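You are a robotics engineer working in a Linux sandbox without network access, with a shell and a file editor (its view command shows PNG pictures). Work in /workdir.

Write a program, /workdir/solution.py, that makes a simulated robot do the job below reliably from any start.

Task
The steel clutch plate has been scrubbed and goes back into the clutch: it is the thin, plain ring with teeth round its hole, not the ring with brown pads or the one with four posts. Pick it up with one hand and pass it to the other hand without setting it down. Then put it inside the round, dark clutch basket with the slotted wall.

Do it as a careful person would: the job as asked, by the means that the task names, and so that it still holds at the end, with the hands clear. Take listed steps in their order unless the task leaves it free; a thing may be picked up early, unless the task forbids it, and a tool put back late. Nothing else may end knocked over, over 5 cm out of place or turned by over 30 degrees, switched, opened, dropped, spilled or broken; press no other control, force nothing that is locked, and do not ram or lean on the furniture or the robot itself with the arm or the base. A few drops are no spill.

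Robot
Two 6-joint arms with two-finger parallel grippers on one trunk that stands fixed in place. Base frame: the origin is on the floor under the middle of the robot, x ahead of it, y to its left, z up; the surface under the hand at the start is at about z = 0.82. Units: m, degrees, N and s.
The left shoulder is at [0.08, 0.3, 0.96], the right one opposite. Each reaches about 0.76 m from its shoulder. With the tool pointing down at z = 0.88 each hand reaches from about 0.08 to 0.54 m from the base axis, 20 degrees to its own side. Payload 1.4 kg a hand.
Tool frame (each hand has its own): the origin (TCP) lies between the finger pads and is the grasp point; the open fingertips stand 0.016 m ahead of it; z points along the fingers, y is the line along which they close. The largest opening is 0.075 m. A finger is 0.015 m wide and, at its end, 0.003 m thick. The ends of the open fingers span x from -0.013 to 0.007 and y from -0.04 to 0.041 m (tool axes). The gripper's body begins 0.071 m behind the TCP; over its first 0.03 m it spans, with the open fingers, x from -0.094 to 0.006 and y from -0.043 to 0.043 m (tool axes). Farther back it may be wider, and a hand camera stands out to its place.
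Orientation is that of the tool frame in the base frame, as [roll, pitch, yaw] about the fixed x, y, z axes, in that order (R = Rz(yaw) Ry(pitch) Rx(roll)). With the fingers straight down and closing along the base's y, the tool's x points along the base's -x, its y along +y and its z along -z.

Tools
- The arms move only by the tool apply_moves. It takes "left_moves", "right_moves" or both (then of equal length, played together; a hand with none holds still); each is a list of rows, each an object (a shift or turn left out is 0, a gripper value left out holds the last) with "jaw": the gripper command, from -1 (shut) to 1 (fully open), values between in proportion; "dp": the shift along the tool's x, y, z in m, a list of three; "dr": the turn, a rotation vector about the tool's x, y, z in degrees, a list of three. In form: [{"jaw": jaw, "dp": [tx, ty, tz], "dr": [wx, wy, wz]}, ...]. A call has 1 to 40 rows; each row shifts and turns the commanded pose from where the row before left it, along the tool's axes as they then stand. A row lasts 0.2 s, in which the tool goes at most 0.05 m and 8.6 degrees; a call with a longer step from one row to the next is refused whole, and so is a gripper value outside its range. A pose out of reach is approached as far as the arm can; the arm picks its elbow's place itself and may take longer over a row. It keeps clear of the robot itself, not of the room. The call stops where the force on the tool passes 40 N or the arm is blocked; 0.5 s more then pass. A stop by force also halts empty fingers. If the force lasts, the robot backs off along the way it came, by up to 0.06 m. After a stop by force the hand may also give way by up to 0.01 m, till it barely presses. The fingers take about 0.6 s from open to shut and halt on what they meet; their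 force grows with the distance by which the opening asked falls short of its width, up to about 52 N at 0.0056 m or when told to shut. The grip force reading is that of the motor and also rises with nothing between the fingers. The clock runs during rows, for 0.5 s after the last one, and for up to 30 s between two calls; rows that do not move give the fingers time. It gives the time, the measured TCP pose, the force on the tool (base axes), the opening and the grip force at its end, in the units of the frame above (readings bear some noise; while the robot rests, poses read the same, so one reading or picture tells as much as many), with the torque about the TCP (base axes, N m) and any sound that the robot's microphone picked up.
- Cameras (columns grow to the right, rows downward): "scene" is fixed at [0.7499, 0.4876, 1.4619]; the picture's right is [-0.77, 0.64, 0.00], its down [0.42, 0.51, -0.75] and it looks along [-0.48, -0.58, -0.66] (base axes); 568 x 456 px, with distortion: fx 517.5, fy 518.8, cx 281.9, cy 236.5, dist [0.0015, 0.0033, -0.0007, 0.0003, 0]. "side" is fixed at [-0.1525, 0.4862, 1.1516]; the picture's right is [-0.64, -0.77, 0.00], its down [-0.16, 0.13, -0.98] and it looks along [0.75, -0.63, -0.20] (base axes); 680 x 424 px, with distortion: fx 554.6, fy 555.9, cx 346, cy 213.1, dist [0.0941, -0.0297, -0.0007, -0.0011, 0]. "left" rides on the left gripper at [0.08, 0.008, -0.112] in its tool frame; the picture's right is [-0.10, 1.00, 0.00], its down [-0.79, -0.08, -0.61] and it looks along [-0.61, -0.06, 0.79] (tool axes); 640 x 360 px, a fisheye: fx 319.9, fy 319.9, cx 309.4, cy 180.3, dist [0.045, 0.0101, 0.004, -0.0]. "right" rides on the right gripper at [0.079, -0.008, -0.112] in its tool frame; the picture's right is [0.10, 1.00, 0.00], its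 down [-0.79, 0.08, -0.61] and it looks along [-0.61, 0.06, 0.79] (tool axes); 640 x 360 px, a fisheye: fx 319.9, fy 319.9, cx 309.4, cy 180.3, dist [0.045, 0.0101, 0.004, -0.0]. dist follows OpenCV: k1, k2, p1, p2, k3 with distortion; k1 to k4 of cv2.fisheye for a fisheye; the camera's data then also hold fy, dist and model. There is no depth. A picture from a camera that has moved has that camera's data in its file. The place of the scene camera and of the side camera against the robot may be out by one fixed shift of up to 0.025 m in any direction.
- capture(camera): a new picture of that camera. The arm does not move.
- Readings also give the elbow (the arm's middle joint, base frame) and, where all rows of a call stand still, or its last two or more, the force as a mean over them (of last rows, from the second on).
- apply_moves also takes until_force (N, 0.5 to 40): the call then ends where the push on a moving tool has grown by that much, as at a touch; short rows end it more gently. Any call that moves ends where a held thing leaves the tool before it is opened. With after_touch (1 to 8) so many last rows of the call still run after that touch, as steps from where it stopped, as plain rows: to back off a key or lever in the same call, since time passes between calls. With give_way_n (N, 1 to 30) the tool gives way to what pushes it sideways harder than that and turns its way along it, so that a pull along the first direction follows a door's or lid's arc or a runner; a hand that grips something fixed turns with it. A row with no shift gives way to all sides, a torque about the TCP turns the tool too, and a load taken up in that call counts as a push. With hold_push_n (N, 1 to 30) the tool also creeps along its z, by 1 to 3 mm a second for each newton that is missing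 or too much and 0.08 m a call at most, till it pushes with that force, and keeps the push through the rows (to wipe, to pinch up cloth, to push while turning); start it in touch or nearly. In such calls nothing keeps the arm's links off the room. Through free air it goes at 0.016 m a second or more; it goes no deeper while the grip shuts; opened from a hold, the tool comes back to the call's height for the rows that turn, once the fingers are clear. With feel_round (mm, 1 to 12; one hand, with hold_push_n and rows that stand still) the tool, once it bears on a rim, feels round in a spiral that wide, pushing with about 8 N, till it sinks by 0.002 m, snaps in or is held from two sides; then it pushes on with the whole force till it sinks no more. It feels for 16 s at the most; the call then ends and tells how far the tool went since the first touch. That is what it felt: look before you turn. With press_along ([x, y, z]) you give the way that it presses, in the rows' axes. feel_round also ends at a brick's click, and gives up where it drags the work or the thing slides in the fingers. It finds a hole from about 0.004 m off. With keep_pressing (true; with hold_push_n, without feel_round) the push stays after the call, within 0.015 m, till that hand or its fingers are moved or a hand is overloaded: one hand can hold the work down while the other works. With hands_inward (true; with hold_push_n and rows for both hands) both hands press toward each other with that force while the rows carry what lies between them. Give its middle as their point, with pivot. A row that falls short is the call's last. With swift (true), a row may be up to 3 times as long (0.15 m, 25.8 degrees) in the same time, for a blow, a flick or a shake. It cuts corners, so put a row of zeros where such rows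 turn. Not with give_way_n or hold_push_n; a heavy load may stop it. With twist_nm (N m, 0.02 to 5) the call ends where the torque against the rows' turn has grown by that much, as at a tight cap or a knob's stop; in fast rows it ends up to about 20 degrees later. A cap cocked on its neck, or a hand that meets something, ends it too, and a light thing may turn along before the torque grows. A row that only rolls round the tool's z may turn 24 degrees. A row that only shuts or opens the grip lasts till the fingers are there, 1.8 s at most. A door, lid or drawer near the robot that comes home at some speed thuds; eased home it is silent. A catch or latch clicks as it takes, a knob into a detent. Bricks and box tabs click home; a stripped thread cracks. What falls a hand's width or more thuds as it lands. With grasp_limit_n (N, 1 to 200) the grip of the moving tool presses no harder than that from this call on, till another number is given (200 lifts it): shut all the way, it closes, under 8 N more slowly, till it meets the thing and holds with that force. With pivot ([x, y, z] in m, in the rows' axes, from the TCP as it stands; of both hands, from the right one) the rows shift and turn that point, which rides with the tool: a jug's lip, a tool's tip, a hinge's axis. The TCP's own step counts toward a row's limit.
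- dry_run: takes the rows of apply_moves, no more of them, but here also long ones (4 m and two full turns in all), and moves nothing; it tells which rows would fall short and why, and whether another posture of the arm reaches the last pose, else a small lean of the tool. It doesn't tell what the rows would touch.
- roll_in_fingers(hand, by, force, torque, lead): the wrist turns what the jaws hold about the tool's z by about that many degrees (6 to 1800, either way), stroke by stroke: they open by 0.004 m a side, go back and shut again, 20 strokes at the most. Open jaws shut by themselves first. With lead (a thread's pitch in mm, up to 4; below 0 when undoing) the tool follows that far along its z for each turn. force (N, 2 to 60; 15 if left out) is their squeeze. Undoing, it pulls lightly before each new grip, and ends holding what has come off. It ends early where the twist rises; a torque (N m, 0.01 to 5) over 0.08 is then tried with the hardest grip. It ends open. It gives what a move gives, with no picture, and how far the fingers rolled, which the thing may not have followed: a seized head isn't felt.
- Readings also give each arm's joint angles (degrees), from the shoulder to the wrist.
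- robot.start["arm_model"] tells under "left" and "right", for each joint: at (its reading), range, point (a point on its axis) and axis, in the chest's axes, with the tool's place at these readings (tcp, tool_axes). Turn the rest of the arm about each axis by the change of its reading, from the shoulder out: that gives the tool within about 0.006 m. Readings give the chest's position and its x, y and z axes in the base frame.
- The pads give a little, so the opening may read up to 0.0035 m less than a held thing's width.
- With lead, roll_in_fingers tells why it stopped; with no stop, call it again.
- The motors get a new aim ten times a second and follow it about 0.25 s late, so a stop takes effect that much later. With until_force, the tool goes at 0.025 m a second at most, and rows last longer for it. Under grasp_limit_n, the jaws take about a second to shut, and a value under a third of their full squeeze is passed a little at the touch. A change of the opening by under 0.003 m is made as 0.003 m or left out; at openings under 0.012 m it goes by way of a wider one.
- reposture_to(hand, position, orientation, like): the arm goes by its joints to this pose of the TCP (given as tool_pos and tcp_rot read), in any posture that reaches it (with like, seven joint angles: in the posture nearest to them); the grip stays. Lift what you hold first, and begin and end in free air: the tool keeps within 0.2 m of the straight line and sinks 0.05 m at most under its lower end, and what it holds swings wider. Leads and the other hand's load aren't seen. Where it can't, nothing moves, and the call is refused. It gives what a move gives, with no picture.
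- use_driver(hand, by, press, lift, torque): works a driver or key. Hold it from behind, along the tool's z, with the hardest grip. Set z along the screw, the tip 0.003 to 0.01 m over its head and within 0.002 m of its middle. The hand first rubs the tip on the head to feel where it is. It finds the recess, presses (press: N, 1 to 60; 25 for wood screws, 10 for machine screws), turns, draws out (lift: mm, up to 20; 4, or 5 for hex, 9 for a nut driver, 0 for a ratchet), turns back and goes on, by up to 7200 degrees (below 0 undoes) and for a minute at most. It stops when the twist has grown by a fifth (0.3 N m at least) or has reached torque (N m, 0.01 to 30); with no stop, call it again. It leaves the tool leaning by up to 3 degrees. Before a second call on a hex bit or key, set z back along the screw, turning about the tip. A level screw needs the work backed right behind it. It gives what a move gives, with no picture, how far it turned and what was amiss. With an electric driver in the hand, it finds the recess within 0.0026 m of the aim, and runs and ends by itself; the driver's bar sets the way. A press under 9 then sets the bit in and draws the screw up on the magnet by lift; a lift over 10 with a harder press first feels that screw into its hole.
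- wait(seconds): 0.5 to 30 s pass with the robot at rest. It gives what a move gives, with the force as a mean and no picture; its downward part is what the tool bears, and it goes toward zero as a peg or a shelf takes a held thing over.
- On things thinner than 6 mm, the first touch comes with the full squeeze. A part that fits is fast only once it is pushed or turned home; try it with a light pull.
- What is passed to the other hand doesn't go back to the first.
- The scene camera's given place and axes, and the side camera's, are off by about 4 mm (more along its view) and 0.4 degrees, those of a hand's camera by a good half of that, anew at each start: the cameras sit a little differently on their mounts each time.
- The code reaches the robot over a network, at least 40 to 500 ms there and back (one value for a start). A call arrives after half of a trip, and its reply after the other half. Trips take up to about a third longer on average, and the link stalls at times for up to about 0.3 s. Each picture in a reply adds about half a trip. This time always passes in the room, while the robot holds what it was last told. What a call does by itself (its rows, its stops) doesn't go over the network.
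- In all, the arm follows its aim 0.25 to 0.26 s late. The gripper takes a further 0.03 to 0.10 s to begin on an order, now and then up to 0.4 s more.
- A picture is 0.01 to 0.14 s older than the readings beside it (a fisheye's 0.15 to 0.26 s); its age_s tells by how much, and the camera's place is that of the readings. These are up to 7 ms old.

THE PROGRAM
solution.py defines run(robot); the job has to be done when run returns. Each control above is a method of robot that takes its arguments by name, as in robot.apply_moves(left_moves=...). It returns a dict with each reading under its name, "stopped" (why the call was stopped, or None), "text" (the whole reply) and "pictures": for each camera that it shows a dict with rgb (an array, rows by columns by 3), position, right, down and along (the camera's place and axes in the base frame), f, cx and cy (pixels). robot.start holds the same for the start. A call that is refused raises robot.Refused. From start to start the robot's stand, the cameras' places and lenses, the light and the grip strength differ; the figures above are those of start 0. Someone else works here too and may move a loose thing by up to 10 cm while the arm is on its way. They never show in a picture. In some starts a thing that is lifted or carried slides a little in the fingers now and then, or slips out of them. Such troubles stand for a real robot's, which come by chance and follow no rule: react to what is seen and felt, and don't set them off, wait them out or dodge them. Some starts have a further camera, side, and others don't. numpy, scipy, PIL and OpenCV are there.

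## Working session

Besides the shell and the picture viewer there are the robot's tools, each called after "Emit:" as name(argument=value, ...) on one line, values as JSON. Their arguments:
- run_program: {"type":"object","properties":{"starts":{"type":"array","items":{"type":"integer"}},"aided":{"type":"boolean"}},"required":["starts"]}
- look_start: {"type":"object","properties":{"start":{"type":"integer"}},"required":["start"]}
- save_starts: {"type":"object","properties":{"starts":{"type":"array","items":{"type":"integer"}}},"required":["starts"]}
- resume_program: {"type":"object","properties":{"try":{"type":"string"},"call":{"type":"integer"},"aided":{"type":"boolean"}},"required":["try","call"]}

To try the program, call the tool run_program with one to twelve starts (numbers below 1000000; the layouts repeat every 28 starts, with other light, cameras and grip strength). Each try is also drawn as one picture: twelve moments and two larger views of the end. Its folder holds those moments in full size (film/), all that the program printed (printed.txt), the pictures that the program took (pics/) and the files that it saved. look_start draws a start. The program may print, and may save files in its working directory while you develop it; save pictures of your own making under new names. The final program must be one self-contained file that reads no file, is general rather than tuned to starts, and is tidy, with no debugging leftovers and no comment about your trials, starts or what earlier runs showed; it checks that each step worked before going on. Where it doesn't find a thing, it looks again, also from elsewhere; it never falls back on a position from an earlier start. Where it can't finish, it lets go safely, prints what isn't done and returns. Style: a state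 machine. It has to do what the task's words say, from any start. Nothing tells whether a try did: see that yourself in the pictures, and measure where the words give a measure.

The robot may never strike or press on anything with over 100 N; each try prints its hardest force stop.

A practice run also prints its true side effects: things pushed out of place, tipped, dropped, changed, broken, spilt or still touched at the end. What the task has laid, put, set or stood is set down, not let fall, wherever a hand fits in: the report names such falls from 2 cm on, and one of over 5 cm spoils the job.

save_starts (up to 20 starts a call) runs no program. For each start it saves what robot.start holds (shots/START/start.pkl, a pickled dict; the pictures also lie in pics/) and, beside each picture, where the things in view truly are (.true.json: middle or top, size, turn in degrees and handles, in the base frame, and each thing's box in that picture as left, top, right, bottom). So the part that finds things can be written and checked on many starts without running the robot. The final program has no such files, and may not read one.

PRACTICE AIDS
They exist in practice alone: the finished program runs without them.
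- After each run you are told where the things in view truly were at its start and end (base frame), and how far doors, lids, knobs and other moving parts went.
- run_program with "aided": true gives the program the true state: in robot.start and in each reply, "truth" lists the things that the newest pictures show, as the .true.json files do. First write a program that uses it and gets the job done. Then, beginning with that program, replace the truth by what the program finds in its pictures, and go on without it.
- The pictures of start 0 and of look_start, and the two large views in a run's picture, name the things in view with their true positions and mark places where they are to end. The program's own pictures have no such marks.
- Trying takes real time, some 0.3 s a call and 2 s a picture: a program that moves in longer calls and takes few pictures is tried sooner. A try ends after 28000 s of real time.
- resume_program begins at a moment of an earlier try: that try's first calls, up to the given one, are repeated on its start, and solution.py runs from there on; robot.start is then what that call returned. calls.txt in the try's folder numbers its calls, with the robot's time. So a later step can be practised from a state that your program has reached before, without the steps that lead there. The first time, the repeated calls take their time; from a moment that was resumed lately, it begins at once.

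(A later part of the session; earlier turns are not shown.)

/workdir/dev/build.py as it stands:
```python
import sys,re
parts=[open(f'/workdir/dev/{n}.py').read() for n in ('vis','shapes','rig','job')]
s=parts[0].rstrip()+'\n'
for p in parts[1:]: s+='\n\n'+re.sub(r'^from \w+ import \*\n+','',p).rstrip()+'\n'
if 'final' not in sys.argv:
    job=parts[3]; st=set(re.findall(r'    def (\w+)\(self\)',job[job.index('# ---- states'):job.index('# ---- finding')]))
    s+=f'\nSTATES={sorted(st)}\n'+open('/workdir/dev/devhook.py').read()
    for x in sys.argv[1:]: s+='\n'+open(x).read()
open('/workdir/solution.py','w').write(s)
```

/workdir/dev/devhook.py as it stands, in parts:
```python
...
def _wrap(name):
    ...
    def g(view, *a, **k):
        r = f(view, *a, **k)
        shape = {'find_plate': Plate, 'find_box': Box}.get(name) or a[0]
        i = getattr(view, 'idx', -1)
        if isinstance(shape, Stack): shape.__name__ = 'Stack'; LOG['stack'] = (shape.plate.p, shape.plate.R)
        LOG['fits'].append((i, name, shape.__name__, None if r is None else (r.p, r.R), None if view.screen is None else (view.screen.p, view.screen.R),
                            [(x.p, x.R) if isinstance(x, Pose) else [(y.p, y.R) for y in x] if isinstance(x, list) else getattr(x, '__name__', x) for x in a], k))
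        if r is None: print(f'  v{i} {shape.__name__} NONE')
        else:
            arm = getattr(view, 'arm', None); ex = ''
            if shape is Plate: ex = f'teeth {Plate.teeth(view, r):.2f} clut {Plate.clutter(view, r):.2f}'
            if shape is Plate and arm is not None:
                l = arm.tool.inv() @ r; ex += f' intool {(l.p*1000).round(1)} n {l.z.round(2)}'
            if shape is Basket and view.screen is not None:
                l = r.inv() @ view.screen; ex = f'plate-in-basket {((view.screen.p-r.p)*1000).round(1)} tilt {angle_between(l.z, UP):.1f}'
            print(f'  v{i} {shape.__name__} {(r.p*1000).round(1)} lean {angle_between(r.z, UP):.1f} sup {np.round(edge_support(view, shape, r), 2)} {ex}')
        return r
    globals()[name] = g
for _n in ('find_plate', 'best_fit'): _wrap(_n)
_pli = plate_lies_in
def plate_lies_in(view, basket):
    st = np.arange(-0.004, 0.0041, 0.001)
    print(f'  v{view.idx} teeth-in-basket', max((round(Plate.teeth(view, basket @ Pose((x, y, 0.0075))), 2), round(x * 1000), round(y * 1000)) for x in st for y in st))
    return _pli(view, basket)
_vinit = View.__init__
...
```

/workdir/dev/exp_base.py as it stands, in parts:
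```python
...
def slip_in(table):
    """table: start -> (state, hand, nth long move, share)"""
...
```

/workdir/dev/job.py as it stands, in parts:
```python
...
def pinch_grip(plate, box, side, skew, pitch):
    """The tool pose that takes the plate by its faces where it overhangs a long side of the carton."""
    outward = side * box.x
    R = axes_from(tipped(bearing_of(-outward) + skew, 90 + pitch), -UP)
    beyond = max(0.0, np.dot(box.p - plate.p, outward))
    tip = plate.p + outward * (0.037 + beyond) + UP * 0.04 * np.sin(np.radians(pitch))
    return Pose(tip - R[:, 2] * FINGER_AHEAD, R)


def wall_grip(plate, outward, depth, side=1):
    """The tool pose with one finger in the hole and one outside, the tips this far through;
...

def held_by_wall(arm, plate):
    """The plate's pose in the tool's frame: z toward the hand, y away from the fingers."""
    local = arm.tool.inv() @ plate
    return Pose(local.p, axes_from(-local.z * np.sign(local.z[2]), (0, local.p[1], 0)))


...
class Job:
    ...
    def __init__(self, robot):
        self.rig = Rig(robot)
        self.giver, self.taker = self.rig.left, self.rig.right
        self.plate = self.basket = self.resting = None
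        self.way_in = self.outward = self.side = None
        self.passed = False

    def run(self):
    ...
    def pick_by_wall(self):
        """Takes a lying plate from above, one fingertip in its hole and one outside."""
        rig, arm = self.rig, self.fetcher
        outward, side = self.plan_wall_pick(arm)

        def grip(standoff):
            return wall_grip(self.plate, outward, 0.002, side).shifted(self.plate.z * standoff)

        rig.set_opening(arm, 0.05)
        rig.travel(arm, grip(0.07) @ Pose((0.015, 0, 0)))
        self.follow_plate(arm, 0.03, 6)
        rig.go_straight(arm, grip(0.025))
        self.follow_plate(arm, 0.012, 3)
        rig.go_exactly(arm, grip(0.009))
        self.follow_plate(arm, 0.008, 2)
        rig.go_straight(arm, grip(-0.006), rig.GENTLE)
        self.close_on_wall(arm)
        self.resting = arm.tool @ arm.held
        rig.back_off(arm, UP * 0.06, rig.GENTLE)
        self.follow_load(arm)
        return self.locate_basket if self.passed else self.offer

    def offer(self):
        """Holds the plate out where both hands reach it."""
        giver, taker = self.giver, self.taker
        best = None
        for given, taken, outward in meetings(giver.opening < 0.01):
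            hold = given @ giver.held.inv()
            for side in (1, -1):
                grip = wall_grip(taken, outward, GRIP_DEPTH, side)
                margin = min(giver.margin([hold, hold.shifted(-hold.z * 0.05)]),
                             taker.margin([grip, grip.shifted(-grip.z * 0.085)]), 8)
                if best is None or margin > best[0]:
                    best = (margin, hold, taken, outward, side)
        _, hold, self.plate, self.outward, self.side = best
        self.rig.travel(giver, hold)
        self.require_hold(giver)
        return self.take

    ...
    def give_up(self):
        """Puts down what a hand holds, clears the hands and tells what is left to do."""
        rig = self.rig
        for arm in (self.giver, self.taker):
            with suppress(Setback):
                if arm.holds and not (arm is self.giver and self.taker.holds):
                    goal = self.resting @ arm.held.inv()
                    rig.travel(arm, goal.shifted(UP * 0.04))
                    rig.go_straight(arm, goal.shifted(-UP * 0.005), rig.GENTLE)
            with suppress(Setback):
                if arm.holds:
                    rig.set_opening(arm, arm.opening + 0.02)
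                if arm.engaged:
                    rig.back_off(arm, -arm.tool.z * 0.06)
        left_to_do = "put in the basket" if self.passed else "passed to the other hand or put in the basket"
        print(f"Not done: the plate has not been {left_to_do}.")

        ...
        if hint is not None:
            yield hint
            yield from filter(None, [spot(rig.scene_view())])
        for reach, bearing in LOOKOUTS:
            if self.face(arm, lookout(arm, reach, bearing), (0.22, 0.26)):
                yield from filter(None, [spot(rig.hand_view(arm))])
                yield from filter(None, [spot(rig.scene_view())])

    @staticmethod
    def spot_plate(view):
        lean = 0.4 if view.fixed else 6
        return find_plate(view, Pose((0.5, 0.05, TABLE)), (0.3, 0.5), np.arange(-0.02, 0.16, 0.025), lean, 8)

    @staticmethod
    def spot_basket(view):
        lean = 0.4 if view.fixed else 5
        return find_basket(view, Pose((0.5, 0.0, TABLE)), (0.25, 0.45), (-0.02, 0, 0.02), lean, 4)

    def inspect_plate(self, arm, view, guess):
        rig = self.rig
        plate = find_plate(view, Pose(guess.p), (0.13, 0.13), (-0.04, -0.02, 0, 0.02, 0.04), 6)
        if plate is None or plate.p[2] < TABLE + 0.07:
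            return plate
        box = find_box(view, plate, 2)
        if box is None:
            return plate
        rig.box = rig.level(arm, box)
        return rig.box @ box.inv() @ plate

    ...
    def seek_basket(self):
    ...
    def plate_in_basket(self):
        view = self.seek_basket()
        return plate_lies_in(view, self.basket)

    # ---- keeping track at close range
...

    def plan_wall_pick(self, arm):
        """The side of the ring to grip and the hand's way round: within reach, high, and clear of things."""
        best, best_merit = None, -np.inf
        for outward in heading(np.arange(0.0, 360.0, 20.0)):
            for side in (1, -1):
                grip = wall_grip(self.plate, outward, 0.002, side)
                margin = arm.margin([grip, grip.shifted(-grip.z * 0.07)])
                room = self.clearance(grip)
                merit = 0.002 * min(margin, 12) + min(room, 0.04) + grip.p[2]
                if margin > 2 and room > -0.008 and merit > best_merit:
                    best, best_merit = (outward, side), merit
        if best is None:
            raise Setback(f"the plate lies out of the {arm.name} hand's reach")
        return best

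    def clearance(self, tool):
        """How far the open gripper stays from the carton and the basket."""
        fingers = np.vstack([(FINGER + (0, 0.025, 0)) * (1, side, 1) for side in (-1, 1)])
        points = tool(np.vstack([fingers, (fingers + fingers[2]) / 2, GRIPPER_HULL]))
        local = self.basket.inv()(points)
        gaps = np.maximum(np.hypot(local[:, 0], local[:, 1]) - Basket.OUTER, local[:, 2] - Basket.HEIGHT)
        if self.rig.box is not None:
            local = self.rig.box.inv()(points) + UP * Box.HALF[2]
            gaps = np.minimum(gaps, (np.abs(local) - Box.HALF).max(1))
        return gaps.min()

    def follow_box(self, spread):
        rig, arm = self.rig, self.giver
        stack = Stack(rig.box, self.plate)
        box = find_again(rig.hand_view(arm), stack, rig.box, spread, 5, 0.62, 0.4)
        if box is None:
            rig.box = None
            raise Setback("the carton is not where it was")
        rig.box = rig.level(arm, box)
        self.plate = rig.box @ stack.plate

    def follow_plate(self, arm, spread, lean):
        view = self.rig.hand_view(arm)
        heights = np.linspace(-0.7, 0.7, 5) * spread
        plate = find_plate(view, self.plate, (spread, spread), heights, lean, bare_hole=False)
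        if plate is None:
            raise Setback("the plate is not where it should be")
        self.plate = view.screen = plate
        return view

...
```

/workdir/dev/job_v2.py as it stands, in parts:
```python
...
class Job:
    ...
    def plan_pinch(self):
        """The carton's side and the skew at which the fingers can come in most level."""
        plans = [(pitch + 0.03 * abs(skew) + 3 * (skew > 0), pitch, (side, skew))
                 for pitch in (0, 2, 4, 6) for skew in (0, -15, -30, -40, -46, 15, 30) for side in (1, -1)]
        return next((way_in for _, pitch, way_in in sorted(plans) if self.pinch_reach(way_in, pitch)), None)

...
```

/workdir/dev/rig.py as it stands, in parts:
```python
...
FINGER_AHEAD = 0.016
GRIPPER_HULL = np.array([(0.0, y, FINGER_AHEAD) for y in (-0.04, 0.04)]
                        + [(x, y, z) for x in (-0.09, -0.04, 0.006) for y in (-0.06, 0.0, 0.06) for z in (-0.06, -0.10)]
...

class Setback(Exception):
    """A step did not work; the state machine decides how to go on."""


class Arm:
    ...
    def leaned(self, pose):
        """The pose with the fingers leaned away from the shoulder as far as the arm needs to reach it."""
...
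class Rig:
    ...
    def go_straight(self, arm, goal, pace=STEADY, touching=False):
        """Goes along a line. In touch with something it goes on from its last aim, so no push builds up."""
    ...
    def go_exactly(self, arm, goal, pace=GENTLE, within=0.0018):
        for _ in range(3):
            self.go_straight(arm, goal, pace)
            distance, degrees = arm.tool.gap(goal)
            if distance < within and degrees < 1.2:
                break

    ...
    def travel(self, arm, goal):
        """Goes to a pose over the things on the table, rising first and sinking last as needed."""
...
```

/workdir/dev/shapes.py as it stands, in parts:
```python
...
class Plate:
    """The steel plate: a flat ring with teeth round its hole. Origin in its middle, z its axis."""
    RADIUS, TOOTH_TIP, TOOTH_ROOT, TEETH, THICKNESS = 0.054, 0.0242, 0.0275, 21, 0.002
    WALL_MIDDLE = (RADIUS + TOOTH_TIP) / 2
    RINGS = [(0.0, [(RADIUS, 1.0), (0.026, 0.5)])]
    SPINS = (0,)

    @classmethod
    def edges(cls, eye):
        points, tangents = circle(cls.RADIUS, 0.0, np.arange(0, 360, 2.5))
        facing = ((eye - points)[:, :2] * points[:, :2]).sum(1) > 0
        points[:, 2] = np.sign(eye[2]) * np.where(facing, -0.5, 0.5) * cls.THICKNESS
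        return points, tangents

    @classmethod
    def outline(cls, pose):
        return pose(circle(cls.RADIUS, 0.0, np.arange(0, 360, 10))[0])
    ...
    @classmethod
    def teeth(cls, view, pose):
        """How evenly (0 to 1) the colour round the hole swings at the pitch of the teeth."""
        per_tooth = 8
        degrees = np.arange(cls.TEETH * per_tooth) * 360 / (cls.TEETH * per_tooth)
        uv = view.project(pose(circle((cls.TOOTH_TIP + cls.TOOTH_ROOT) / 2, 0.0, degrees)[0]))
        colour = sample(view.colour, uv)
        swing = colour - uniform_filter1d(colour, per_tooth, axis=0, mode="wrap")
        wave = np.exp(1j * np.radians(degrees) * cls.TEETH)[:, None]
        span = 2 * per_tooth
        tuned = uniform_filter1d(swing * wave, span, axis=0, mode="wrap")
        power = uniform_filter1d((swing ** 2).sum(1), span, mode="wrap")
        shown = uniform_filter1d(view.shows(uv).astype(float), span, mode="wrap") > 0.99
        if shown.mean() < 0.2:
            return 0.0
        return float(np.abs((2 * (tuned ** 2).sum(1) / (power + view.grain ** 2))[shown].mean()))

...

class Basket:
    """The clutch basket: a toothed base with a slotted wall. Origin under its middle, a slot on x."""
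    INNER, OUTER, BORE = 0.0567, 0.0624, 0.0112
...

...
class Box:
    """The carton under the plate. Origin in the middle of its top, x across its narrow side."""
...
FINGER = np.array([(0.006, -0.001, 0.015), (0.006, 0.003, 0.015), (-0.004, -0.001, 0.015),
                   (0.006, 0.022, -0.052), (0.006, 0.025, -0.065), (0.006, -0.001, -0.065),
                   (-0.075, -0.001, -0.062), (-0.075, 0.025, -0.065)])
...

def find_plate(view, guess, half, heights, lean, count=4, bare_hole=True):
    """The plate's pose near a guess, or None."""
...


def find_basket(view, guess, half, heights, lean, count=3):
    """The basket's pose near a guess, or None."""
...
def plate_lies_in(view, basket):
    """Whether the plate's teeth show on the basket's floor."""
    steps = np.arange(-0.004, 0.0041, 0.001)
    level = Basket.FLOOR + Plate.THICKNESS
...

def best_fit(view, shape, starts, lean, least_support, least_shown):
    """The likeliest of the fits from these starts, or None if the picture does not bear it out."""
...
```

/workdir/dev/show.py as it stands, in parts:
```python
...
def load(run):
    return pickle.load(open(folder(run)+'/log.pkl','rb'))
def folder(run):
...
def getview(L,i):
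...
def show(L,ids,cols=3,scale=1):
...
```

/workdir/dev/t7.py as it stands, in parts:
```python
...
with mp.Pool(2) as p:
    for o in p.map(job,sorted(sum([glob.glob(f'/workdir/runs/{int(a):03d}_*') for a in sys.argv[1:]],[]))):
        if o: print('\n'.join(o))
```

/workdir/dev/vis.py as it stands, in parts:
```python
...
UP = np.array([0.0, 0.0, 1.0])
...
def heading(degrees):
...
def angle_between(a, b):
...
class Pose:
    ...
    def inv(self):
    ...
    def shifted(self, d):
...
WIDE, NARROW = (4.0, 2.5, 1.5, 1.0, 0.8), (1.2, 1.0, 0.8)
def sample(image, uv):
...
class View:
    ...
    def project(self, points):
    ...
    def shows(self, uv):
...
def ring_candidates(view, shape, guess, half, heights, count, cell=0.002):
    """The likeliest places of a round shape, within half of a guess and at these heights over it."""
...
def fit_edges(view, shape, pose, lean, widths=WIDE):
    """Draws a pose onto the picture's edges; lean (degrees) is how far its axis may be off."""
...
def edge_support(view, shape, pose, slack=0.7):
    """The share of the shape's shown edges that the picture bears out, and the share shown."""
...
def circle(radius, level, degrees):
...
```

View /tmp/a.png

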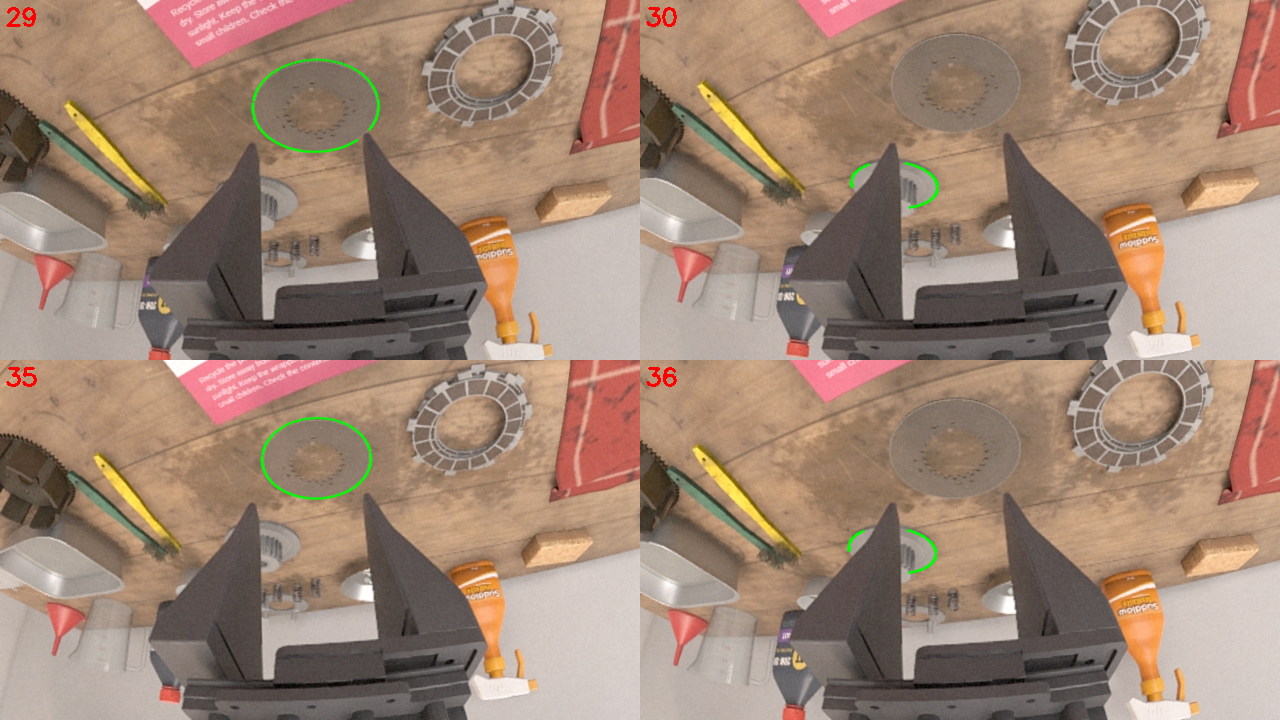

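```bash
cd /workdir/dev; cat > edit.py <<'E'
class F:
    def __init__(s,p): s.p='/workdir/dev/'+p; s.s=open(s.p).read()
    def __enter__(s): return s
    def __exit__(s,*e):
        if e[0] is None: open(s.p,'w').write(s.s)
    def sub(s,a,b):
        assert s.s.count(a)==1,(s.s.count(a),a)
        s.s=s.s.replace(a,b)
    def between(s,a,b,new):
        assert s.s.count(a)==1,(s.s.count(a),a)
        i=s.s.index(a); j=s.s.index(b,i+1) if b else len(s.s)
        s.s=s.s[:i]+new+s.s[j:]
E
python3 - <<'E'
from edit import F
with F('shapes.py') as f:
    f.sub('''    SPINS = (0,)
''','''    HOLE, FACE = (0.006, 0.011, 0.016), (0.037, 0.042, 0.047)
''')
    f.sub('''    def teeth(cls, view, pose):
        """How evenly (0 to 1) the colour round the hole swings at the pitch of the teeth."""
''','''    def teeth(cls, view, pose, slack=0.002):
        """How clearly (0 to 1) the teeth show, within slack of this pose."""
        steps = np.linspace(-slack, slack, round(slack / 0.0005) + 1)
        return max(cls.ripple(view, pose @ Pose((x, y, 0))) for x in steps for y in steps)

    @classmethod
    def ripple(cls, view, pose):
        """How evenly the colour round the hole swings at the pitch of the teeth."""
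''')
    f.between('''    @classmethod
    def clutter''','class Basket','''    @staticmethod
    def clutter(view, pose, radii):
        """The share of these circles that shows edges: pads on the face do, and a boss in the hole."""
        uv = view.project(pose(np.concatenate([circle(r, 0.0, np.arange(0, 360, 3))[0] for r in radii])))
        steep = np.hypot(sample(view.slope_u, uv), sample(view.slope_v, uv)).max(1)
        shown = view.shows(uv)
        return float((steep[shown] > 4 * view.grain).sum() / (shown.sum() + 1))


''')
    f.between('def find_plate','def find_basket','''def plate_fits(view, guess, half, heights, lean, count):
    """The rings of the plate's size near a guess, each with its edges' support and its teeth's."""
    fits = [fit_edges(view, Plate, guess, lean, NARROW)]
    fits += [fit_edges(view, Plate, start, lean)
             for start in [guess] + ring_candidates(view, Plate, guess, half, heights, count)]
    for pose in fits:
        support, shown = edge_support(view, Plate, pose)
        if support > 0.45 and shown > 0.4:
            yield pose, support, Plate.teeth(view, pose)


def find_plate(view, guess, half, heights, lean, count, least_teeth):
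    """The plate's pose, told from the other rings by its teeth, plain face and bare hole; or None."""
    rated = [(support + teeth - Plate.clutter(view, pose, Plate.HOLE), pose)
             for pose, support, teeth in plate_fits(view, guess, half, heights, lean, count)
             if teeth >= least_teeth and Plate.clutter(view, pose, Plate.FACE) < 0.25]
    return best_over(0.65, rated)


def find_plate_again(view, pose, spread, lean):
    """The plate's pose where it is known to within spread, or None."""
    fits = plate_fits(view, pose, (spread, spread), np.linspace(-0.7, 0.7, 5) * spread, lean, 4)
    return best_over(0.72, [(support + teeth, fit) for fit, support, teeth in fits])


def best_over(least, rated):
    return max([(least, None)] + rated, key=lambda pair: pair[0])[1]


''')
    f.between('''    steps = np.arange(-0.004, 0.0041''','def best_fit','''    return Plate.teeth(view, basket @ Pose(UP * (Basket.FLOOR + Plate.THICKNESS)), 0.004) > 0.35


''')
with F('rig.py') as f:
    f.between('GRIPPER_HULL =','class Setback','''HAND_BODY = np.array([*product(np.linspace(-0.09, 0.006, 7), np.linspace(-0.06, 0.06, 7), (-0.06, -0.10)),
                      *product(np.linspace(0.02, 0.10, 5), (-0.025, 0.0, 0.025), (-0.10,)),
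                      *(np.array([-0.044, 0, z]) + 0.05 * heading(a) for a in range(0, 360, 30) for z in (-0.15, -0.22))])
GRIPPER_HULL = np.vstack([HAND_BODY, [(0.0, y, FINGER_AHEAD) for y in (-0.04, 0.04)]])


''')
    f.sub('''            if distance < within and degrees < 1.2:
''','''            if distance > 0.013:
                raise Setback(f"something is in the {arm.name} hand's way")
            if distance < within and degrees < 1.2:
''')
with F('job.py') as f:
    f.sub('''    tip = plate.p + outward * (0.037 + beyond) +''','''    tip = plate.p + outward * (Plate.RADIUS + Box.HALF[0] + beyond) / 2 +''')
    f.sub(''' for side in (1, -1)
                 if side * self.rig.box.inv()(self.plate.p)[0] > -0.008]''',''' for side in (1, -1)]''')
    f.sub('''np.arange(-0.02, 0.16, 0.025), lean, 8)''','''np.arange(-0.02, 0.16, 0.025), lean, 8, 0.0)''')
    f.sub('''(-0.04, -0.02, 0, 0.02, 0.04), 6)''','''(-0.04, -0.02, 0, 0.02, 0.04), 6, 6, 0.3)''')
    f.sub('''        heights = np.linspace(-0.7, 0.7, 5) * spread
        plate = find_plate(view, self.plate, (spread, spread), heights, lean, bare_hole=False)
''','''        plate = find_plate_again(view, self.plate, spread, lean)
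''')
    f.sub('''        view = self.seek_basket()
        return plate_lies_in(view, self.basket)
''','''        with suppress(Setback):
            view = self.seek_basket()
            return plate_lies_in(view, self.basket)
        return False
''')
    f.sub('''        rig.travel(arm, grip(0.07) @ Pose((0.015, 0, 0)))
''','''        rig.travel(arm, arm.leaned(grip(0.07) @ Pose((0.015, 0, 0))))
''')
    f.sub('''        rig.go_straight(arm, grip(0.025))
''','''        rig.go_exactly(arm, grip(0.025), rig.STEADY, 0.006)
''')
    f.sub('''        self.passed = False
''','''        self.tried = []
        self.passed = False
''')
    f.between('    def plan_wall_pick','    def follow_box','''    def plan_wall_pick(self, arm):
        """The side of the ring to grip and the hand's way round: in reach, high, clear of things and not yet tried."""
        rated = []
        for bearing, side in product(np.arange(0.0, 360.0, 15.0), (1, -1)):
            grip = wall_grip(self.plate, heading(bearing), 0.002, side)
            margin = arm.margin([grip, grip.shifted(-grip.z * 0.03)])
            body, fingers = self.clearance(grip(HAND_BODY)), self.clearance(grip(finger_points()))
            if margin > 2 and body > 0.015 and fingers > -0.002:
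                repeats = sum(angle_between(grip.y, y) < 25 for y in self.tried)
                merit = 0.002 * min(margin, 12) + min(body, 0.04) + 2 * min(fingers, 0.015) + grip.p[2]
                rated.append((merit - 0.015 * repeats, (heading(bearing), side, grip)))
        best = best_over(0.0, rated)
        if best is None:
            raise Setback(f"the {arm.name} hand cannot get at the plate")
        self.tried.append(best[2].y)
        return best[:2]

    def clearance(self, points):
        """How far these points stay from the basket's wall and from the carton."""
        local = self.basket.inv()(points)
        radius = np.hypot(local[:, 0], local[:, 1])
        gaps = np.maximum.reduce([radius - Basket.OUTER, Basket.INNER - radius, local[:, 2] - Basket.HEIGHT])
        if self.rig.box is not None:
            local = self.rig.box.inv()(points) + UP * Box.HALF[2]
            gaps = np.minimum(gaps, (np.abs(local) - Box.HALF).max(1))
        return gaps.min()

''')
    f.sub('''def held_by_wall''','''def finger_points():
    """Points all over the fingers as they close on the plate's wall."""
    finger = np.vstack([FINGER[2] + (FINGER - FINGER[2]) * share for share in np.linspace(0, 1, 12)])
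    return np.vstack([(finger + (0, half, 0)) * (1, side, 1) for half in (0.017, 0.021, 0.025) for side in (-1, 1)])


def held_by_wall''')
with F('devhook.py') as f:
    f.sub("{'find_plate': Plate, 'find_box': Box}","{'find_plate': Plate, 'find_plate_again': Plate, 'find_box': Box}")
    f.sub("('find_plate', 'best_fit')","('find_plate', 'find_plate_again', 'best_fit')")
    f.sub("clut {Plate.clutter(view, r):.2f}","clut {Plate.clutter(view, r, Plate.HOLE):.2f} {Plate.clutter(view, r, Plate.FACE):.2f}")
    f.between("    st = np.arange(-0.004","    return _pli","    print(f'  v{view.idx} teeth-in-basket', round(Plate.teeth(view, basket @ Pose((0, 0, 0.0075)), .004), 2))\n")
E
grep -n "SPINS" *.py | grep -v "^t[0-9]"
cat > t13.py <<'E'
# re-run logged plate finds with the present code
from show import *
import multiprocessing as mp
def job(d):
    L=pickle.load(open(d+'/log.pkl','rb'));out=[]
    for f in L['fits']:
        if f[2]!='Plate': continue
        v=getview(L,f[0]);a=f[5];g=Pose(*a[0])
        if f[6]: r=find_plate_again(v,g,a[1][0],a[3])
        elif len(a)==5: r=find_plate(v,g,*a[1:],0.)
        else: r=find_plate(v,g,*a[1:],6,.3)
        if (r is None)!=(f[3] is None) or (r is not None and np.linalg.norm(r.p-f[3][0])>.0015):
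            out.append(f'{d[-11:]} v{f[0]} {len(a)} {f[6]} old {None if f[3] is None else (f[3][0]*1000).round(0)} new {None if r is None else ((r.p*1000).round(0),np.round(edge_support(v,Plate,r),2))}')
    return out
with mp.Pool(2) as p:
    for o in p.map(job,sorted(sum([glob.glob(f'/workdir/runs/{int(a):03d}_*') for a in sys.argv[1:]],[]))):
        if o: print('\n'.join(o))
E
time python3 t13.py 10 11 12 13 | cut -c1-150
```

```text
shapes.py:69:    SPINS = (0, 11, 22, 34)
shapes.py:176:        starts += [start @ Pose(R=turn(UP, spin)) for spin in Basket.SPINS]
010_start12 v14 4 {'bare_hole': False} old [ 473. -161.  841.] new (array([ 474., -159.,  839.]), array([0.76, 0.74]))
010_start13 v0 5 {} old [579. 190. 924.] new (array([579., 188., 922.]), array([0.79, 1.  ]))
010_start13 v14 4 {'bare_hole': False} old [ 521. -153.  850.] new (array([ 523., -150.,  846.]), array([0.77, 0.76]))
010_start13 v15 4 {'bare_hole': False} old [ 523. -154.  847.] new (array([ 524., -151.,  845.]), array([0.82, 0.76]))
010_start15 v16 4 {'bare_hole': False} old [ 479. -152.  842.] new (array([ 479., -154.,  843.]), array([0.67, 0.78]))
010_start16 v9 4 {'bare_hole': False} old [ 526. -146.  906.] new (array([ 526., -148.,  907.]), array([0.92, 0.74]))
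010_start17 v0 5 {} old [533. 240. 932.] new (array([533., 239., 929.]), array([0.9, 1. ]))
/010_start4 v15 4 {'bare_hole': False} old [ 530. -154.  848.] new (array([ 530., -154.,  846.]), array([0.84, 0.76]))
011_start18 v14 4 {'bare_hole': False} old [ 478. -147.  842.] new (array([ 478., -148.,  843.]), array([0.73, 0.74]))
011_start20 v0 5 {} old [518. 262. 937.] new (array([519., 260., 934.]), array([0.6, 1. ]))
011_start22 v13 4 {'bare_hole': False} old [ 528. -151.  844.] new (array([ 527., -153.,  845.]), array([0.74, 0.76]))
011_start24 v12 4 {'bare_hole': False} old [ 474. -140.  919.] new (array([ 474., -141.,  919.]), array([0.91, 0.75]))
011_start24 v14 4 {'bare_hole': False} old [ 473. -141.  871.] new (array([ 474., -139.,  871.]), array([0.79, 0.74]))
011_start24 v16 4 {'bare_hole': False} old [ 476. -142.  855.] new (array([ 476., -140.,  854.]), array([0.7 , 0.74]))
011_start25 v14 4 {'bare_hole': False} old [ 526. -148.  861.] new (array([ 527., -147.,  861.]), array([0.82, 0.74]))
011_start25 v15 4 {'bare_hole': False} old [ 527. -150.  858.] new (array([ 528., -148.,  856.]), array([0.82, 0.72]))
011_start26 v0 5 {} old [527. 286. 907.] new (array([529., 291., 903.]), array([0.7, 1. ]))
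/012_start0 v6 4 {'bare_hole': False} old [394.  60. 813.] new (array([395.,  57., 810.]), array([0.88, 0.91]))
/012_start0 v21 4 {'bare_hole': False} old [ 478. -153.  841.] new (array([ 479., -151.,  840.]), array([0.83, 0.76]))
/012_start1 v15 4 {'bare_hole': False} old [ 528. -157.  911.] new (array([ 529., -158.,  912.]), array([0.89, 0.74]))
/012_start1 v19 4 {'bare_hole': False} old [ 529. -156.  850.] new (array([ 531., -154.,  849.]), array([0.79, 0.73]))
/012_start3 v19 4 {'bare_hole': False} old [403. -42. 819.] new (array([403., -43., 818.]), array([0.84, 0.88]))
/013_start4 v10 4 {'bare_hole': False} old [ 523. -156.  913.] new (array([ 524., -156.,  910.]), array([0.91, 0.76]))
/013_start4 v11 4 {'bare_hole': False} old [ 528. -156.  895.] new (array([ 528., -155.,  894.]), array([0.89, 0.75]))
/013_start4 v15 4 {'bare_hole': False} old [ 529. -156.  840.] new (array([ 529., -155.,  839.]), array([0.7 , 0.75]))
/013_start7 v0 5 {} old [573. 229. 922.] new (array([572., 233., 920.]), array([0.73, 1.  ]))
/013_start9 v0 5 {} old None new (array([500., 210., 935.]), array([0.63, 1.  ]))
/013_start9 v6 4 {} old [580. 345. 823.] new None
/013_start9 v7 4 {} old [580. 344. 823.] new None
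/013_start9 v11 4 {} old [577. 340. 823.] new None
/013_start9 v15 4 {} old [583. 341. 823.] new None
/013_start9 v19 4 {} old [583. 343. 824.] new None
/013_start9 v20 4 {} old [583. 344. 823.] new None
/013_start9 v21 4 {} old [583. 342. 823.] new None
/013_start9 v30 4 {} old [730.  64. 808.] new (array([598., 184., 820.]), array([0.58, 1.  ]))
/013_start9 v36 4 {} old [731.  64. 808.] new (array([598., 184., 820.]), array([0.59, 1.  ]))
real	0m37.700s
user	0m59.445s
sys	0m1.664s
```

```bash
cd /workdir/dev; python3 - <<'E'
from edit import F
with F('shapes.py') as f:
    f.between('def plate_fits','def best_over','''def plate_fits(view, guess, half, heights, lean, count):
    """The rings of the plate's size near a guess, each rated by how well its rim and teeth show."""
    fits = [fit_edges(view, Plate, guess, lean, NARROW)]
    fits += [fit_edges(view, Plate, start, lean)
             for start in [guess] + ring_candidates(view, Plate, guess, half, heights, count)]
    for pose in fits:
        support, shown = edge_support(view, Plate, pose)
        if support > 0.45 and shown > 0.4:
            yield support + Plate.ripple(view, pose), pose


def find_plate(view, guess, half, heights, lean, count, least_teeth):
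    """The plate's pose, told from the other rings by its teeth, plain face and bare hole; or None."""
    return best_over(0.65, [(merit - Plate.clutter(view, pose, Plate.HOLE), pose)
                            for merit, pose in plate_fits(view, guess, half, heights, lean, count)
                            if Plate.teeth(view, pose) >= least_teeth and Plate.clutter(view, pose, Plate.FACE) < 0.25])


def find_plate_again(view, pose, spread, lean):
    """The plate's pose where it is known to within spread, or None."""
    return best_over(0.65, plate_fits(view, pose, (spread, spread), np.linspace(-0.7, 0.7, 5) * spread, lean, 4))


''')
    f.sub('''    return max([(least, None)] + rated, key''','''    """The best of some (merit, item) pairs if its merit is over least, else None."""
    return max([(least, None), *rated], key''')
E
python3 t13.py 10 11 12 13 | cut -c1-150
cat > exp_slip.py <<'E'
slip_in({5:('offer','left',1,.2),8:('lower','right',1,.7),9:('offer','left',1,.5),10:('lower','right',1,.78),11:('lower','right',1,.6),12:('offer','left',1,.3)})
E
python3 build.py exp_base.py exp_slip.py
```

```text
/013_start9 v6 4 {} old [580. 345. 823.] new None
/013_start9 v7 4 {} old [580. 344. 823.] new None
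/013_start9 v11 4 {} old [577. 340. 823.] new None
/013_start9 v15 4 {} old [583. 341. 823.] new None
/013_start9 v19 4 {} old [583. 343. 824.] new None
/013_start9 v20 4 {} old [583. 344. 823.] new None
/013_start9 v21 4 {} old [583. 342. 823.] new None
/013_start9 v30 4 {} old [730.  64. 808.] new (array([598., 184., 820.]), array([0.57, 1.  ]))
/013_start9 v36 4 {} old [731.  64. 808.] new (array([598., 184., 820.]), array([0.59, 1.  ]))
```

Emit:
run_program(starts=[5,8,9,10,11,12])

```text
start 5: the program ran to its end; ended at 555 s after 307 calls; force stops 0; side effects: none; picture: runs/014_start5/film.png
truly, at the start (base frame, m): steel clutch plate middle [0.52, 0.25, 0.931], turned 0.0 degrees; clutch basket top [0.48, -0.1, 0.825], turned 0.0 degrees; clutch basket middle [0.48, -0.1, 0.84], turned 0.0 degrees; brake cable box middle [0.52, 0.25, 0.875], turned 90.0 degrees; wash tray middle [0.618, -0.205, 0.847], turned 90.0 degrees; sprocket cover middle [0.611, -0.493, 0.834], turned 88.0 degrees; friction disc middle [0.578, 0.391, 0.828], turned 26.0 degrees; friction disc middle [0.578, 0.393, 0.825], turned 13.0 degrees; friction disc middle [0.578, 0.395, 0.822], turned 0.0 degrees; green nylon brush middle [0.598, -0.032, 0.83], turned 0.0 degrees; yellow wire brush middle [0.593, 0.011, 0.83], turned -8.0 degrees
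truly, at the end (base frame, m): steel clutch plate middle [0.598, 0.258, 0.821], turned -17.0 degrees; clutch basket top [0.48, -0.1, 0.825], turned 0.0 degrees; clutch basket middle [0.48, -0.1, 0.84], turned 0.0 degrees; wash tray middle [0.618, -0.205, 0.847], turned 90.0 degrees; sprocket cover middle [0.611, -0.493, 0.834], turned 88.0 degrees; brake cable box middle [0.52, 0.249, 0.875], turned 90.0 degrees; right workbench drawer middle [0.521, -0.227, 0.678], slid to 0.0 (shut 0.0, open 0.545); green nylon brush middle [0.598, -0.032, 0.83], turned 0.0 degrees; yellow wire brush middle [0.593, 0.011, 0.83], turned -8.0 degrees
truly, parts that move: right workbench drawer slides from 0 (shut) to 545 (open) mm: 0 at the start, 0 to 0 on the way, 0 at the end; left workbench drawer slides from 0 (shut) to 545 (open) mm: 0 at the start, 0 to 0 on the way, 0 at the end
survey locate_plate pinch offer [Setback: TEST slip.] regroup locate_plate [Setback: the plate is nowhere to be seen.] regroup locate_plate [Setback: the plate is nowhere to be seen.] regroup locate_plate [Setback: the plate is nowhere to be seen.] regroup locate_plate [Setback: the plate is nowhere to be seen.] regroup locate_plate [Setback: the plate is nowhere to be seen.] regroup locate_plate [Setback: the plate is nowhere to be seen.] regroup locate_plate [Setback: the plate is nowhere to be seen.] regroup locate_plate [Setback: the plate is nowhere to be seen.] regroup locate_plate [Setback: the plate is nowhere to be seen.] regroup locate_plate [Setback: the plate is nowhere to be seen.] regroup locate_plate [Setback: the plate is nowhere to be seen.] give_up [Not done: the plate has not been passed to the other hand or put in the basket.]

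start 8: the program ran to its end; ended at 87 s after 43 calls; force stops 0; side effects: none; picture: runs/014_start8/film.png
truly, at the start (base frame, m): steel clutch plate middle [0.52, 0.25, 0.931], turned 0.0 degrees; clutch basket top [0.48, -0.1, 0.825], turned 0.0 degrees; brake cable box middle [0.52, 0.25, 0.875], turned 90.0 degrees; clutch basket middle [0.48, -0.1, 0.84], turned 0.0 degrees; wash tray middle [0.618, -0.205, 0.847], turned 90.0 degrees; friction disc middle [0.578, 0.391, 0.828], turned 26.0 degrees; sprocket cover middle [0.611, -0.493, 0.834], turned 88.0 degrees; friction disc middle [0.578, 0.393, 0.825], turned 13.0 degrees; green nylon brush middle [0.598, -0.032, 0.83], turned 0.0 degrees; yellow wire brush middle [0.593, 0.011, 0.83], turned -8.0 degrees
truly, at the end (base frame, m): steel clutch plate middle [0.48, -0.1, 0.826], turned 58.0 degrees; clutch basket top [0.48, -0.1, 0.825], turned 0.0 degrees; clutch basket middle [0.48, -0.1, 0.84], turned 0.0 degrees; wash tray middle [0.618, -0.205, 0.847], turned 90.0 degrees; green nylon brush middle [0.598, -0.032, 0.83], turned 0.0 degrees; brake cable box middle [0.52, 0.25, 0.875], turned 90.0 degrees; yellow wire brush middle [0.593, 0.011, 0.83], turned -8.0 degrees; friction disc middle [0.578, 0.391, 0.828], turned 26.0 degrees; friction disc middle [0.578, 0.393, 0.825], turned 13.0 degrees; friction disc middle [0.578, 0.395, 0.822], turned 0.0 degrees; oil dish middle [0.778, -0.02, 0.838], turned 0.0 degrees; clutch hub middle [0.718, 0.12, 0.837], turned 0.0 degrees; sprocket cover middle [0.611, -0.493, 0.834], turned 88.0 degrees; purple-label oil bottle middle [0.878, -0.14, 0.919], turned -90.0 degrees; red cap middle [0.878, -0.14, 1.01], turned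 -90.0 degrees
survey locate_plate pinch offer take hand_over locate_basket lower [Setback: TEST slip.] regroup finish [Done: the plate was passed from hand to hand and lies flat in the basket.]

start 9: the program ran to its end; ended at 151 s after 68 calls; force stops 0; side effects: none; picture: runs/014_start9/film.png
truly, at the start (base frame, m): steel clutch plate middle [0.52, 0.2, 0.931], turned 0.0 degrees; clutch basket top [0.48, -0.15, 0.825], turned 0.0 degrees; brake cable box middle [0.52, 0.2, 0.875], turned 90.0 degrees; clutch basket middle [0.48, -0.15, 0.84], turned 0.0 degrees; friction disc middle [0.578, 0.341, 0.828], turned 26.0 degrees; friction disc middle [0.578, 0.343, 0.825], turned 13.0 degrees; friction disc middle [0.578, 0.345, 0.822], turned 0.0 degrees; wash tray middle [0.618, -0.255, 0.847], turned 90.0 degrees; green nylon brush middle [0.598, -0.082, 0.83], turned 0.0 degrees; sprocket cover middle [0.611, -0.543, 0.834], turned 88.0 degrees; yellow wire brush middle [0.593, -0.039, 0.83], turned -8.0 degrees; red rag middle [0.628, 0.57, 0.823], its own corners [[0.532, 0.436, 0.821], [0.75, 0.47, 0.821], [0.721, 0.704, 0.821], [0.498, 0.673, 0.821]], 99% lying open; clutch hub middle [0.718, 0.07, 0.837], turned 0.0 degrees; oil dish middle [0.778, -0.07, 0.838], turned 0.0 degrees; clutch bolt middle [0.839, 0.225, 0.828], turned -12.0 degrees
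truly, at the end (base frame, m): steel clutch plate middle [0.574, 0.065, 0.821], turned 79.0 degrees; clutch basket top [0.48, -0.15, 0.825], turned 0.0 degrees; brake cable box middle [0.518, 0.203, 0.875], turned 90.0 degrees; yellow wire brush middle [0.593, -0.039, 0.83], turned -8.0 degrees; clutch hub middle [0.718, 0.07, 0.837], turned 0.0 degrees; green nylon brush middle [0.598, -0.082, 0.83], turned 0.0 degrees; clutch basket middle [0.48, -0.15, 0.84], turned 0.0 degrees; friction disc middle [0.578, 0.341, 0.828], turned 26.0 degrees; friction disc middle [0.578, 0.343, 0.825], turned 13.0 degrees; friction disc middle [0.578, 0.345, 0.822], turned 0.0 degrees; oil dish middle [0.778, -0.07, 0.838], turned 0.0 degrees; wash tray middle [0.618, -0.255, 0.847], turned 90.0 degrees; clutch spring middle [0.853, 0.105, 0.835], turned 0.0 degrees; clutch bolt middle [0.839, 0.195, 0.828], turned 8.0 degrees; clutch spring middle [0.853, 0.037, 0.835], turned 0.0 degrees; clutch spring middle [0.861, 0.071, 0.835], turned 0.0 degrees
survey locate_plate pinch offer [Setback: TEST slip.] regroup locate_plate pick_by_wall [Setback: the left hand cannot get at the plate.] regroup locate_plate pick_by_wall [Setback: the left hand cannot get at the plate.] regroup locate_plate pick_by_wall [Setback: the left hand cannot get at the plate.] regroup locate_plate pick_by_wall [Setback: the left hand cannot get at the plate.] regroup locate_plate pick_by_wall [Setback: the left hand cannot get at the plate.] regroup locate_plate pick_by_wall [Setback: the left hand cannot get at the plate.] regroup locate_plate pick_by_wall [Setback: the left hand cannot get at the plate.] regroup locate_plate pick_by_wall [Setback: the left hand cannot get at the plate.] regroup locate_plate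 pick_by_wall [Setback: the left hand cannot get at the plate.] regroup locate_plate pick_by_wall [Setback: the left hand cannot get at the plate.] regroup locate_plate pick_by_wall [Setback: the left hand cannot get at the plate.] give_up [Not done: the plate has not been passed to the other hand or put in the basket.]

start 10: the program ran to its end; ended at 80 s after 43 calls; force stops 0; side effects: none; picture: runs/014_start10/film.png
truly, at the start (base frame, m): steel clutch plate middle [0.57, 0.2, 0.931], turned 0.0 degrees; clutch basket top [0.53, -0.15, 0.825], turned 0.0 degrees; brake cable box middle [0.57, 0.2, 0.875], turned 90.0 degrees; clutch basket middle [0.53, -0.15, 0.84], turned 0.0 degrees; friction disc middle [0.628, 0.341, 0.828], turned 26.0 degrees; friction disc middle [0.628, 0.343, 0.825], turned 13.0 degrees; friction disc middle [0.628, 0.345, 0.822], turned 0.0 degrees; wash tray middle [0.668, -0.255, 0.847], turned 90.0 degrees; green nylon brush middle [0.648, -0.082, 0.83], turned 0.0 degrees; sprocket cover middle [0.661, -0.543, 0.834], turned 88.0 degrees; yellow wire brush middle [0.643, -0.039, 0.83], turned -8.0 degrees; red rag middle [0.678, 0.57, 0.823], its own corners [[0.582, 0.436, 0.821], [0.8, 0.47, 0.821], [0.771, 0.704, 0.821], [0.548, 0.673, 0.821]], 99% lying open; clutch hub middle [0.768, 0.07, 0.837], turned 0.0 degrees
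truly, at the end (base frame, m): steel clutch plate middle [0.531, -0.152, 0.826], turned 42.0 degrees; clutch basket top [0.53, -0.15, 0.825], turned 0.0 degrees; clutch basket middle [0.53, -0.15, 0.84], turned 0.0 degrees; green nylon brush middle [0.648, -0.082, 0.83], turned 0.0 degrees; wash tray middle [0.668, -0.255, 0.847], turned 90.0 degrees; yellow wire brush middle [0.643, -0.039, 0.83], turned -8.0 degrees; brake cable box middle [0.57, 0.2, 0.875], turned 90.0 degrees; friction disc middle [0.628, 0.341, 0.828], turned 26.0 degrees; friction disc middle [0.628, 0.343, 0.825], turned 13.0 degrees; friction disc middle [0.628, 0.345, 0.822], turned 0.0 degrees; oil dish middle [0.828, -0.07, 0.838], turned 0.0 degrees; clutch hub middle [0.768, 0.07, 0.837], turned 0.0 degrees; sprocket cover middle [0.661, -0.543, 0.834], turned 88.0 degrees; red cap middle [0.928, -0.19, 1.01], turned -90.0 degrees; purple-label oil bottle middle [0.928, -0.19, 0.919], turned -90.0 degrees
survey locate_plate pinch offer take hand_over locate_basket lower [Setback: TEST slip.] regroup finish [Done: the plate was passed from hand to hand and lies flat in the basket.]

start 11: the program ran to its end; ended at 203 s after 115 calls; force stops 0; side effects: none; picture: runs/014_start11/film.png
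truly, at the start (base frame, m): steel clutch plate middle [0.52, 0.25, 0.931], turned 0.0 degrees; clutch basket top [0.48, -0.1, 0.825], turned 0.0 degrees; brake cable box middle [0.52, 0.25, 0.875], turned 90.0 degrees; clutch basket middle [0.48, -0.1, 0.84], turned 0.0 degrees; wash tray middle [0.618, -0.205, 0.847], turned 90.0 degrees; sprocket cover middle [0.611, -0.493, 0.834], turned 88.0 degrees; friction disc middle [0.578, 0.391, 0.828], turned 26.0 degrees; friction disc middle [0.578, 0.393, 0.825], turned 13.0 degrees; friction disc middle [0.578, 0.395, 0.822], turned 0.0 degrees; green nylon brush middle [0.598, -0.032, 0.83], turned 0.0 degrees; yellow wire brush middle [0.593, 0.011, 0.83], turned -8.0 degrees; clutch hub middle [0.718, 0.12, 0.837], turned 0.0 degrees
truly, at the end (base frame, m): steel clutch plate middle [0.481, -0.097, 0.826], turned -167.0 degrees; clutch basket top [0.481, -0.099, 0.825], turned 0.0 degrees; clutch basket middle [0.481, -0.099, 0.84], turned 0.0 degrees; wash tray middle [0.618, -0.205, 0.847], turned 90.0 degrees; brake cable box middle [0.52, 0.251, 0.875], turned 90.0 degrees; green nylon brush middle [0.599, -0.032, 0.83], turned 0.0 degrees; yellow wire brush middle [0.593, 0.011, 0.83], turned -8.0 degrees; friction disc middle [0.578, 0.391, 0.828], turned 26.0 degrees; friction disc middle [0.578, 0.393, 0.825], turned 13.0 degrees; friction disc middle [0.578, 0.395, 0.822], turned 0.0 degrees; oil dish middle [0.778, -0.02, 0.838], turned 0.0 degrees; clutch hub middle [0.718, 0.12, 0.837], turned 0.0 degrees; sprocket cover middle [0.611, -0.493, 0.834], turned 88.0 degrees; purple-label oil bottle middle [0.878, -0.14, 0.919], turned -90.0 degrees; red cap middle [0.878, -0.14, 1.01], turned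 -90.0 degrees
truly, parts that move: left workbench drawer slides from 0 (shut) to 545 (open) mm: 0 at the start, 0 to 0 on the way, 0 at the end; right workbench drawer slides from 0 (shut) to 545 (open) mm: 0 at the start, 0 to 0 on the way, 0 at the end
survey locate_plate pinch offer take hand_over locate_basket lower [Setback: TEST slip.] regroup locate_plate pick_by_wall locate_basket lower release verify finish [Done: the plate was passed from hand to hand and lies flat in the basket.]

start 12: the program ran to its end; ended at 125 s after 69 calls; force stops 0; side effects: cable box tipped; cable box was pushed out of place; picture: runs/014_start12/film.png
truly, at the start (base frame, m): steel clutch plate middle [0.52, 0.2, 0.931], turned 0.0 degrees; clutch basket top [0.48, -0.15, 0.825], turned 0.0 degrees; brake cable box middle [0.52, 0.2, 0.875], turned 90.0 degrees; clutch basket middle [0.48, -0.15, 0.84], turned 0.0 degrees; friction disc middle [0.578, 0.341, 0.828], turned 26.0 degrees; friction disc middle [0.578, 0.343, 0.825], turned 13.0 degrees; friction disc middle [0.578, 0.345, 0.822], turned 0.0 degrees; wash tray middle [0.618, -0.255, 0.847], turned 90.0 degrees; left workbench drawer middle [0.521, 0.418, 0.678], slid to 0.0 (shut 0.0, open 0.545); green nylon brush middle [0.598, -0.082, 0.83], turned 0.0 degrees; sprocket cover middle [0.611, -0.543, 0.834], turned 88.0 degrees; yellow wire brush middle [0.593, -0.039, 0.83], turned -8.0 degrees; red rag middle [0.628, 0.57, 0.823], its own corners [[0.532, 0.436, 0.821], [0.75, 0.47, 0.821], [0.721, 0.704, 0.821], [0.498, 0.673, 0.821]], 99% lying open; clutch hub middle [0.718, 0.07, 0.837], turned 0.0 degrees; oil dish middle [0.778, -0.07, 0.838], turned 0.0 degrees
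truly, at the end (base frame, m): steel clutch plate middle [0.578, 0.192, 0.821], turned 12.0 degrees; clutch basket top [0.48, -0.15, 0.825], turned 0.0 degrees; brake cable box middle [0.44, 0.202, 0.84], turned 89.0 degrees; friction disc middle [0.578, 0.341, 0.828], turned 26.0 degrees; friction disc middle [0.578, 0.343, 0.825], turned 13.0 degrees; friction disc middle [0.578, 0.345, 0.822], turned 0.0 degrees; clutch hub middle [0.718, 0.07, 0.837], turned 0.0 degrees; clutch basket middle [0.48, -0.15, 0.84], turned 0.0 degrees; yellow wire brush middle [0.593, -0.039, 0.83], turned -8.0 degrees; green nylon brush middle [0.598, -0.082, 0.83], turned 0.0 degrees; wash tray middle [0.618, -0.255, 0.847], turned 90.0 degrees; clutch bolt middle [0.839, 0.195, 0.828], turned 8.0 degrees; bolt dish middle [0.858, 0.21, 0.834], turned 0.0 degrees; left workbench drawer middle [0.521, 0.418, 0.678], slid to 0.0 (shut 0.0, open 0.545); clutch spring middle [0.853, 0.105, 0.835], turned 0.0 degrees; clutch bolt middle [0.875, 0.195, 0.828], turned 18.0 degrees
truly, parts that move: left workbench drawer slides from 0 (shut) to 545 (open) mm: 0 at the start, 0 to 0 on the way, 0 at the end
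survey locate_plate pinch offer [Setback: TEST slip.] regroup locate_plate pick_by_wall [Setback: the left hand cannot get at the plate.] regroup locate_plate pick_by_wall [Setback: the left hand cannot get at the plate.] regroup locate_plate pick_by_wall [Setback: the left hand cannot get at the plate.] regroup locate_plate pick_by_wall [Setback: the left hand cannot get at the plate.] regroup locate_plate pick_by_wall [Setback: the left hand cannot get at the plate.] regroup locate_plate pick_by_wall [Setback: the left hand cannot get at the plate.] regroup locate_plate pick_by_wall [Setback: the left hand cannot get at the plate.] regroup locate_plate pick_by_wall [Setback: the left hand cannot get at the plate.] regroup locate_plate pick_by_wall [Setback: the left hand cannot get at the plate.] regroup locate_plate pick_by_wall [Setback: the left hand cannot get at the plate.] regroup locate_plate pick_by_wall [Setback: the left hand cannot get at the plate.] give_up [Not done: the plate has not been passed to the other hand or put in the basket.]
```

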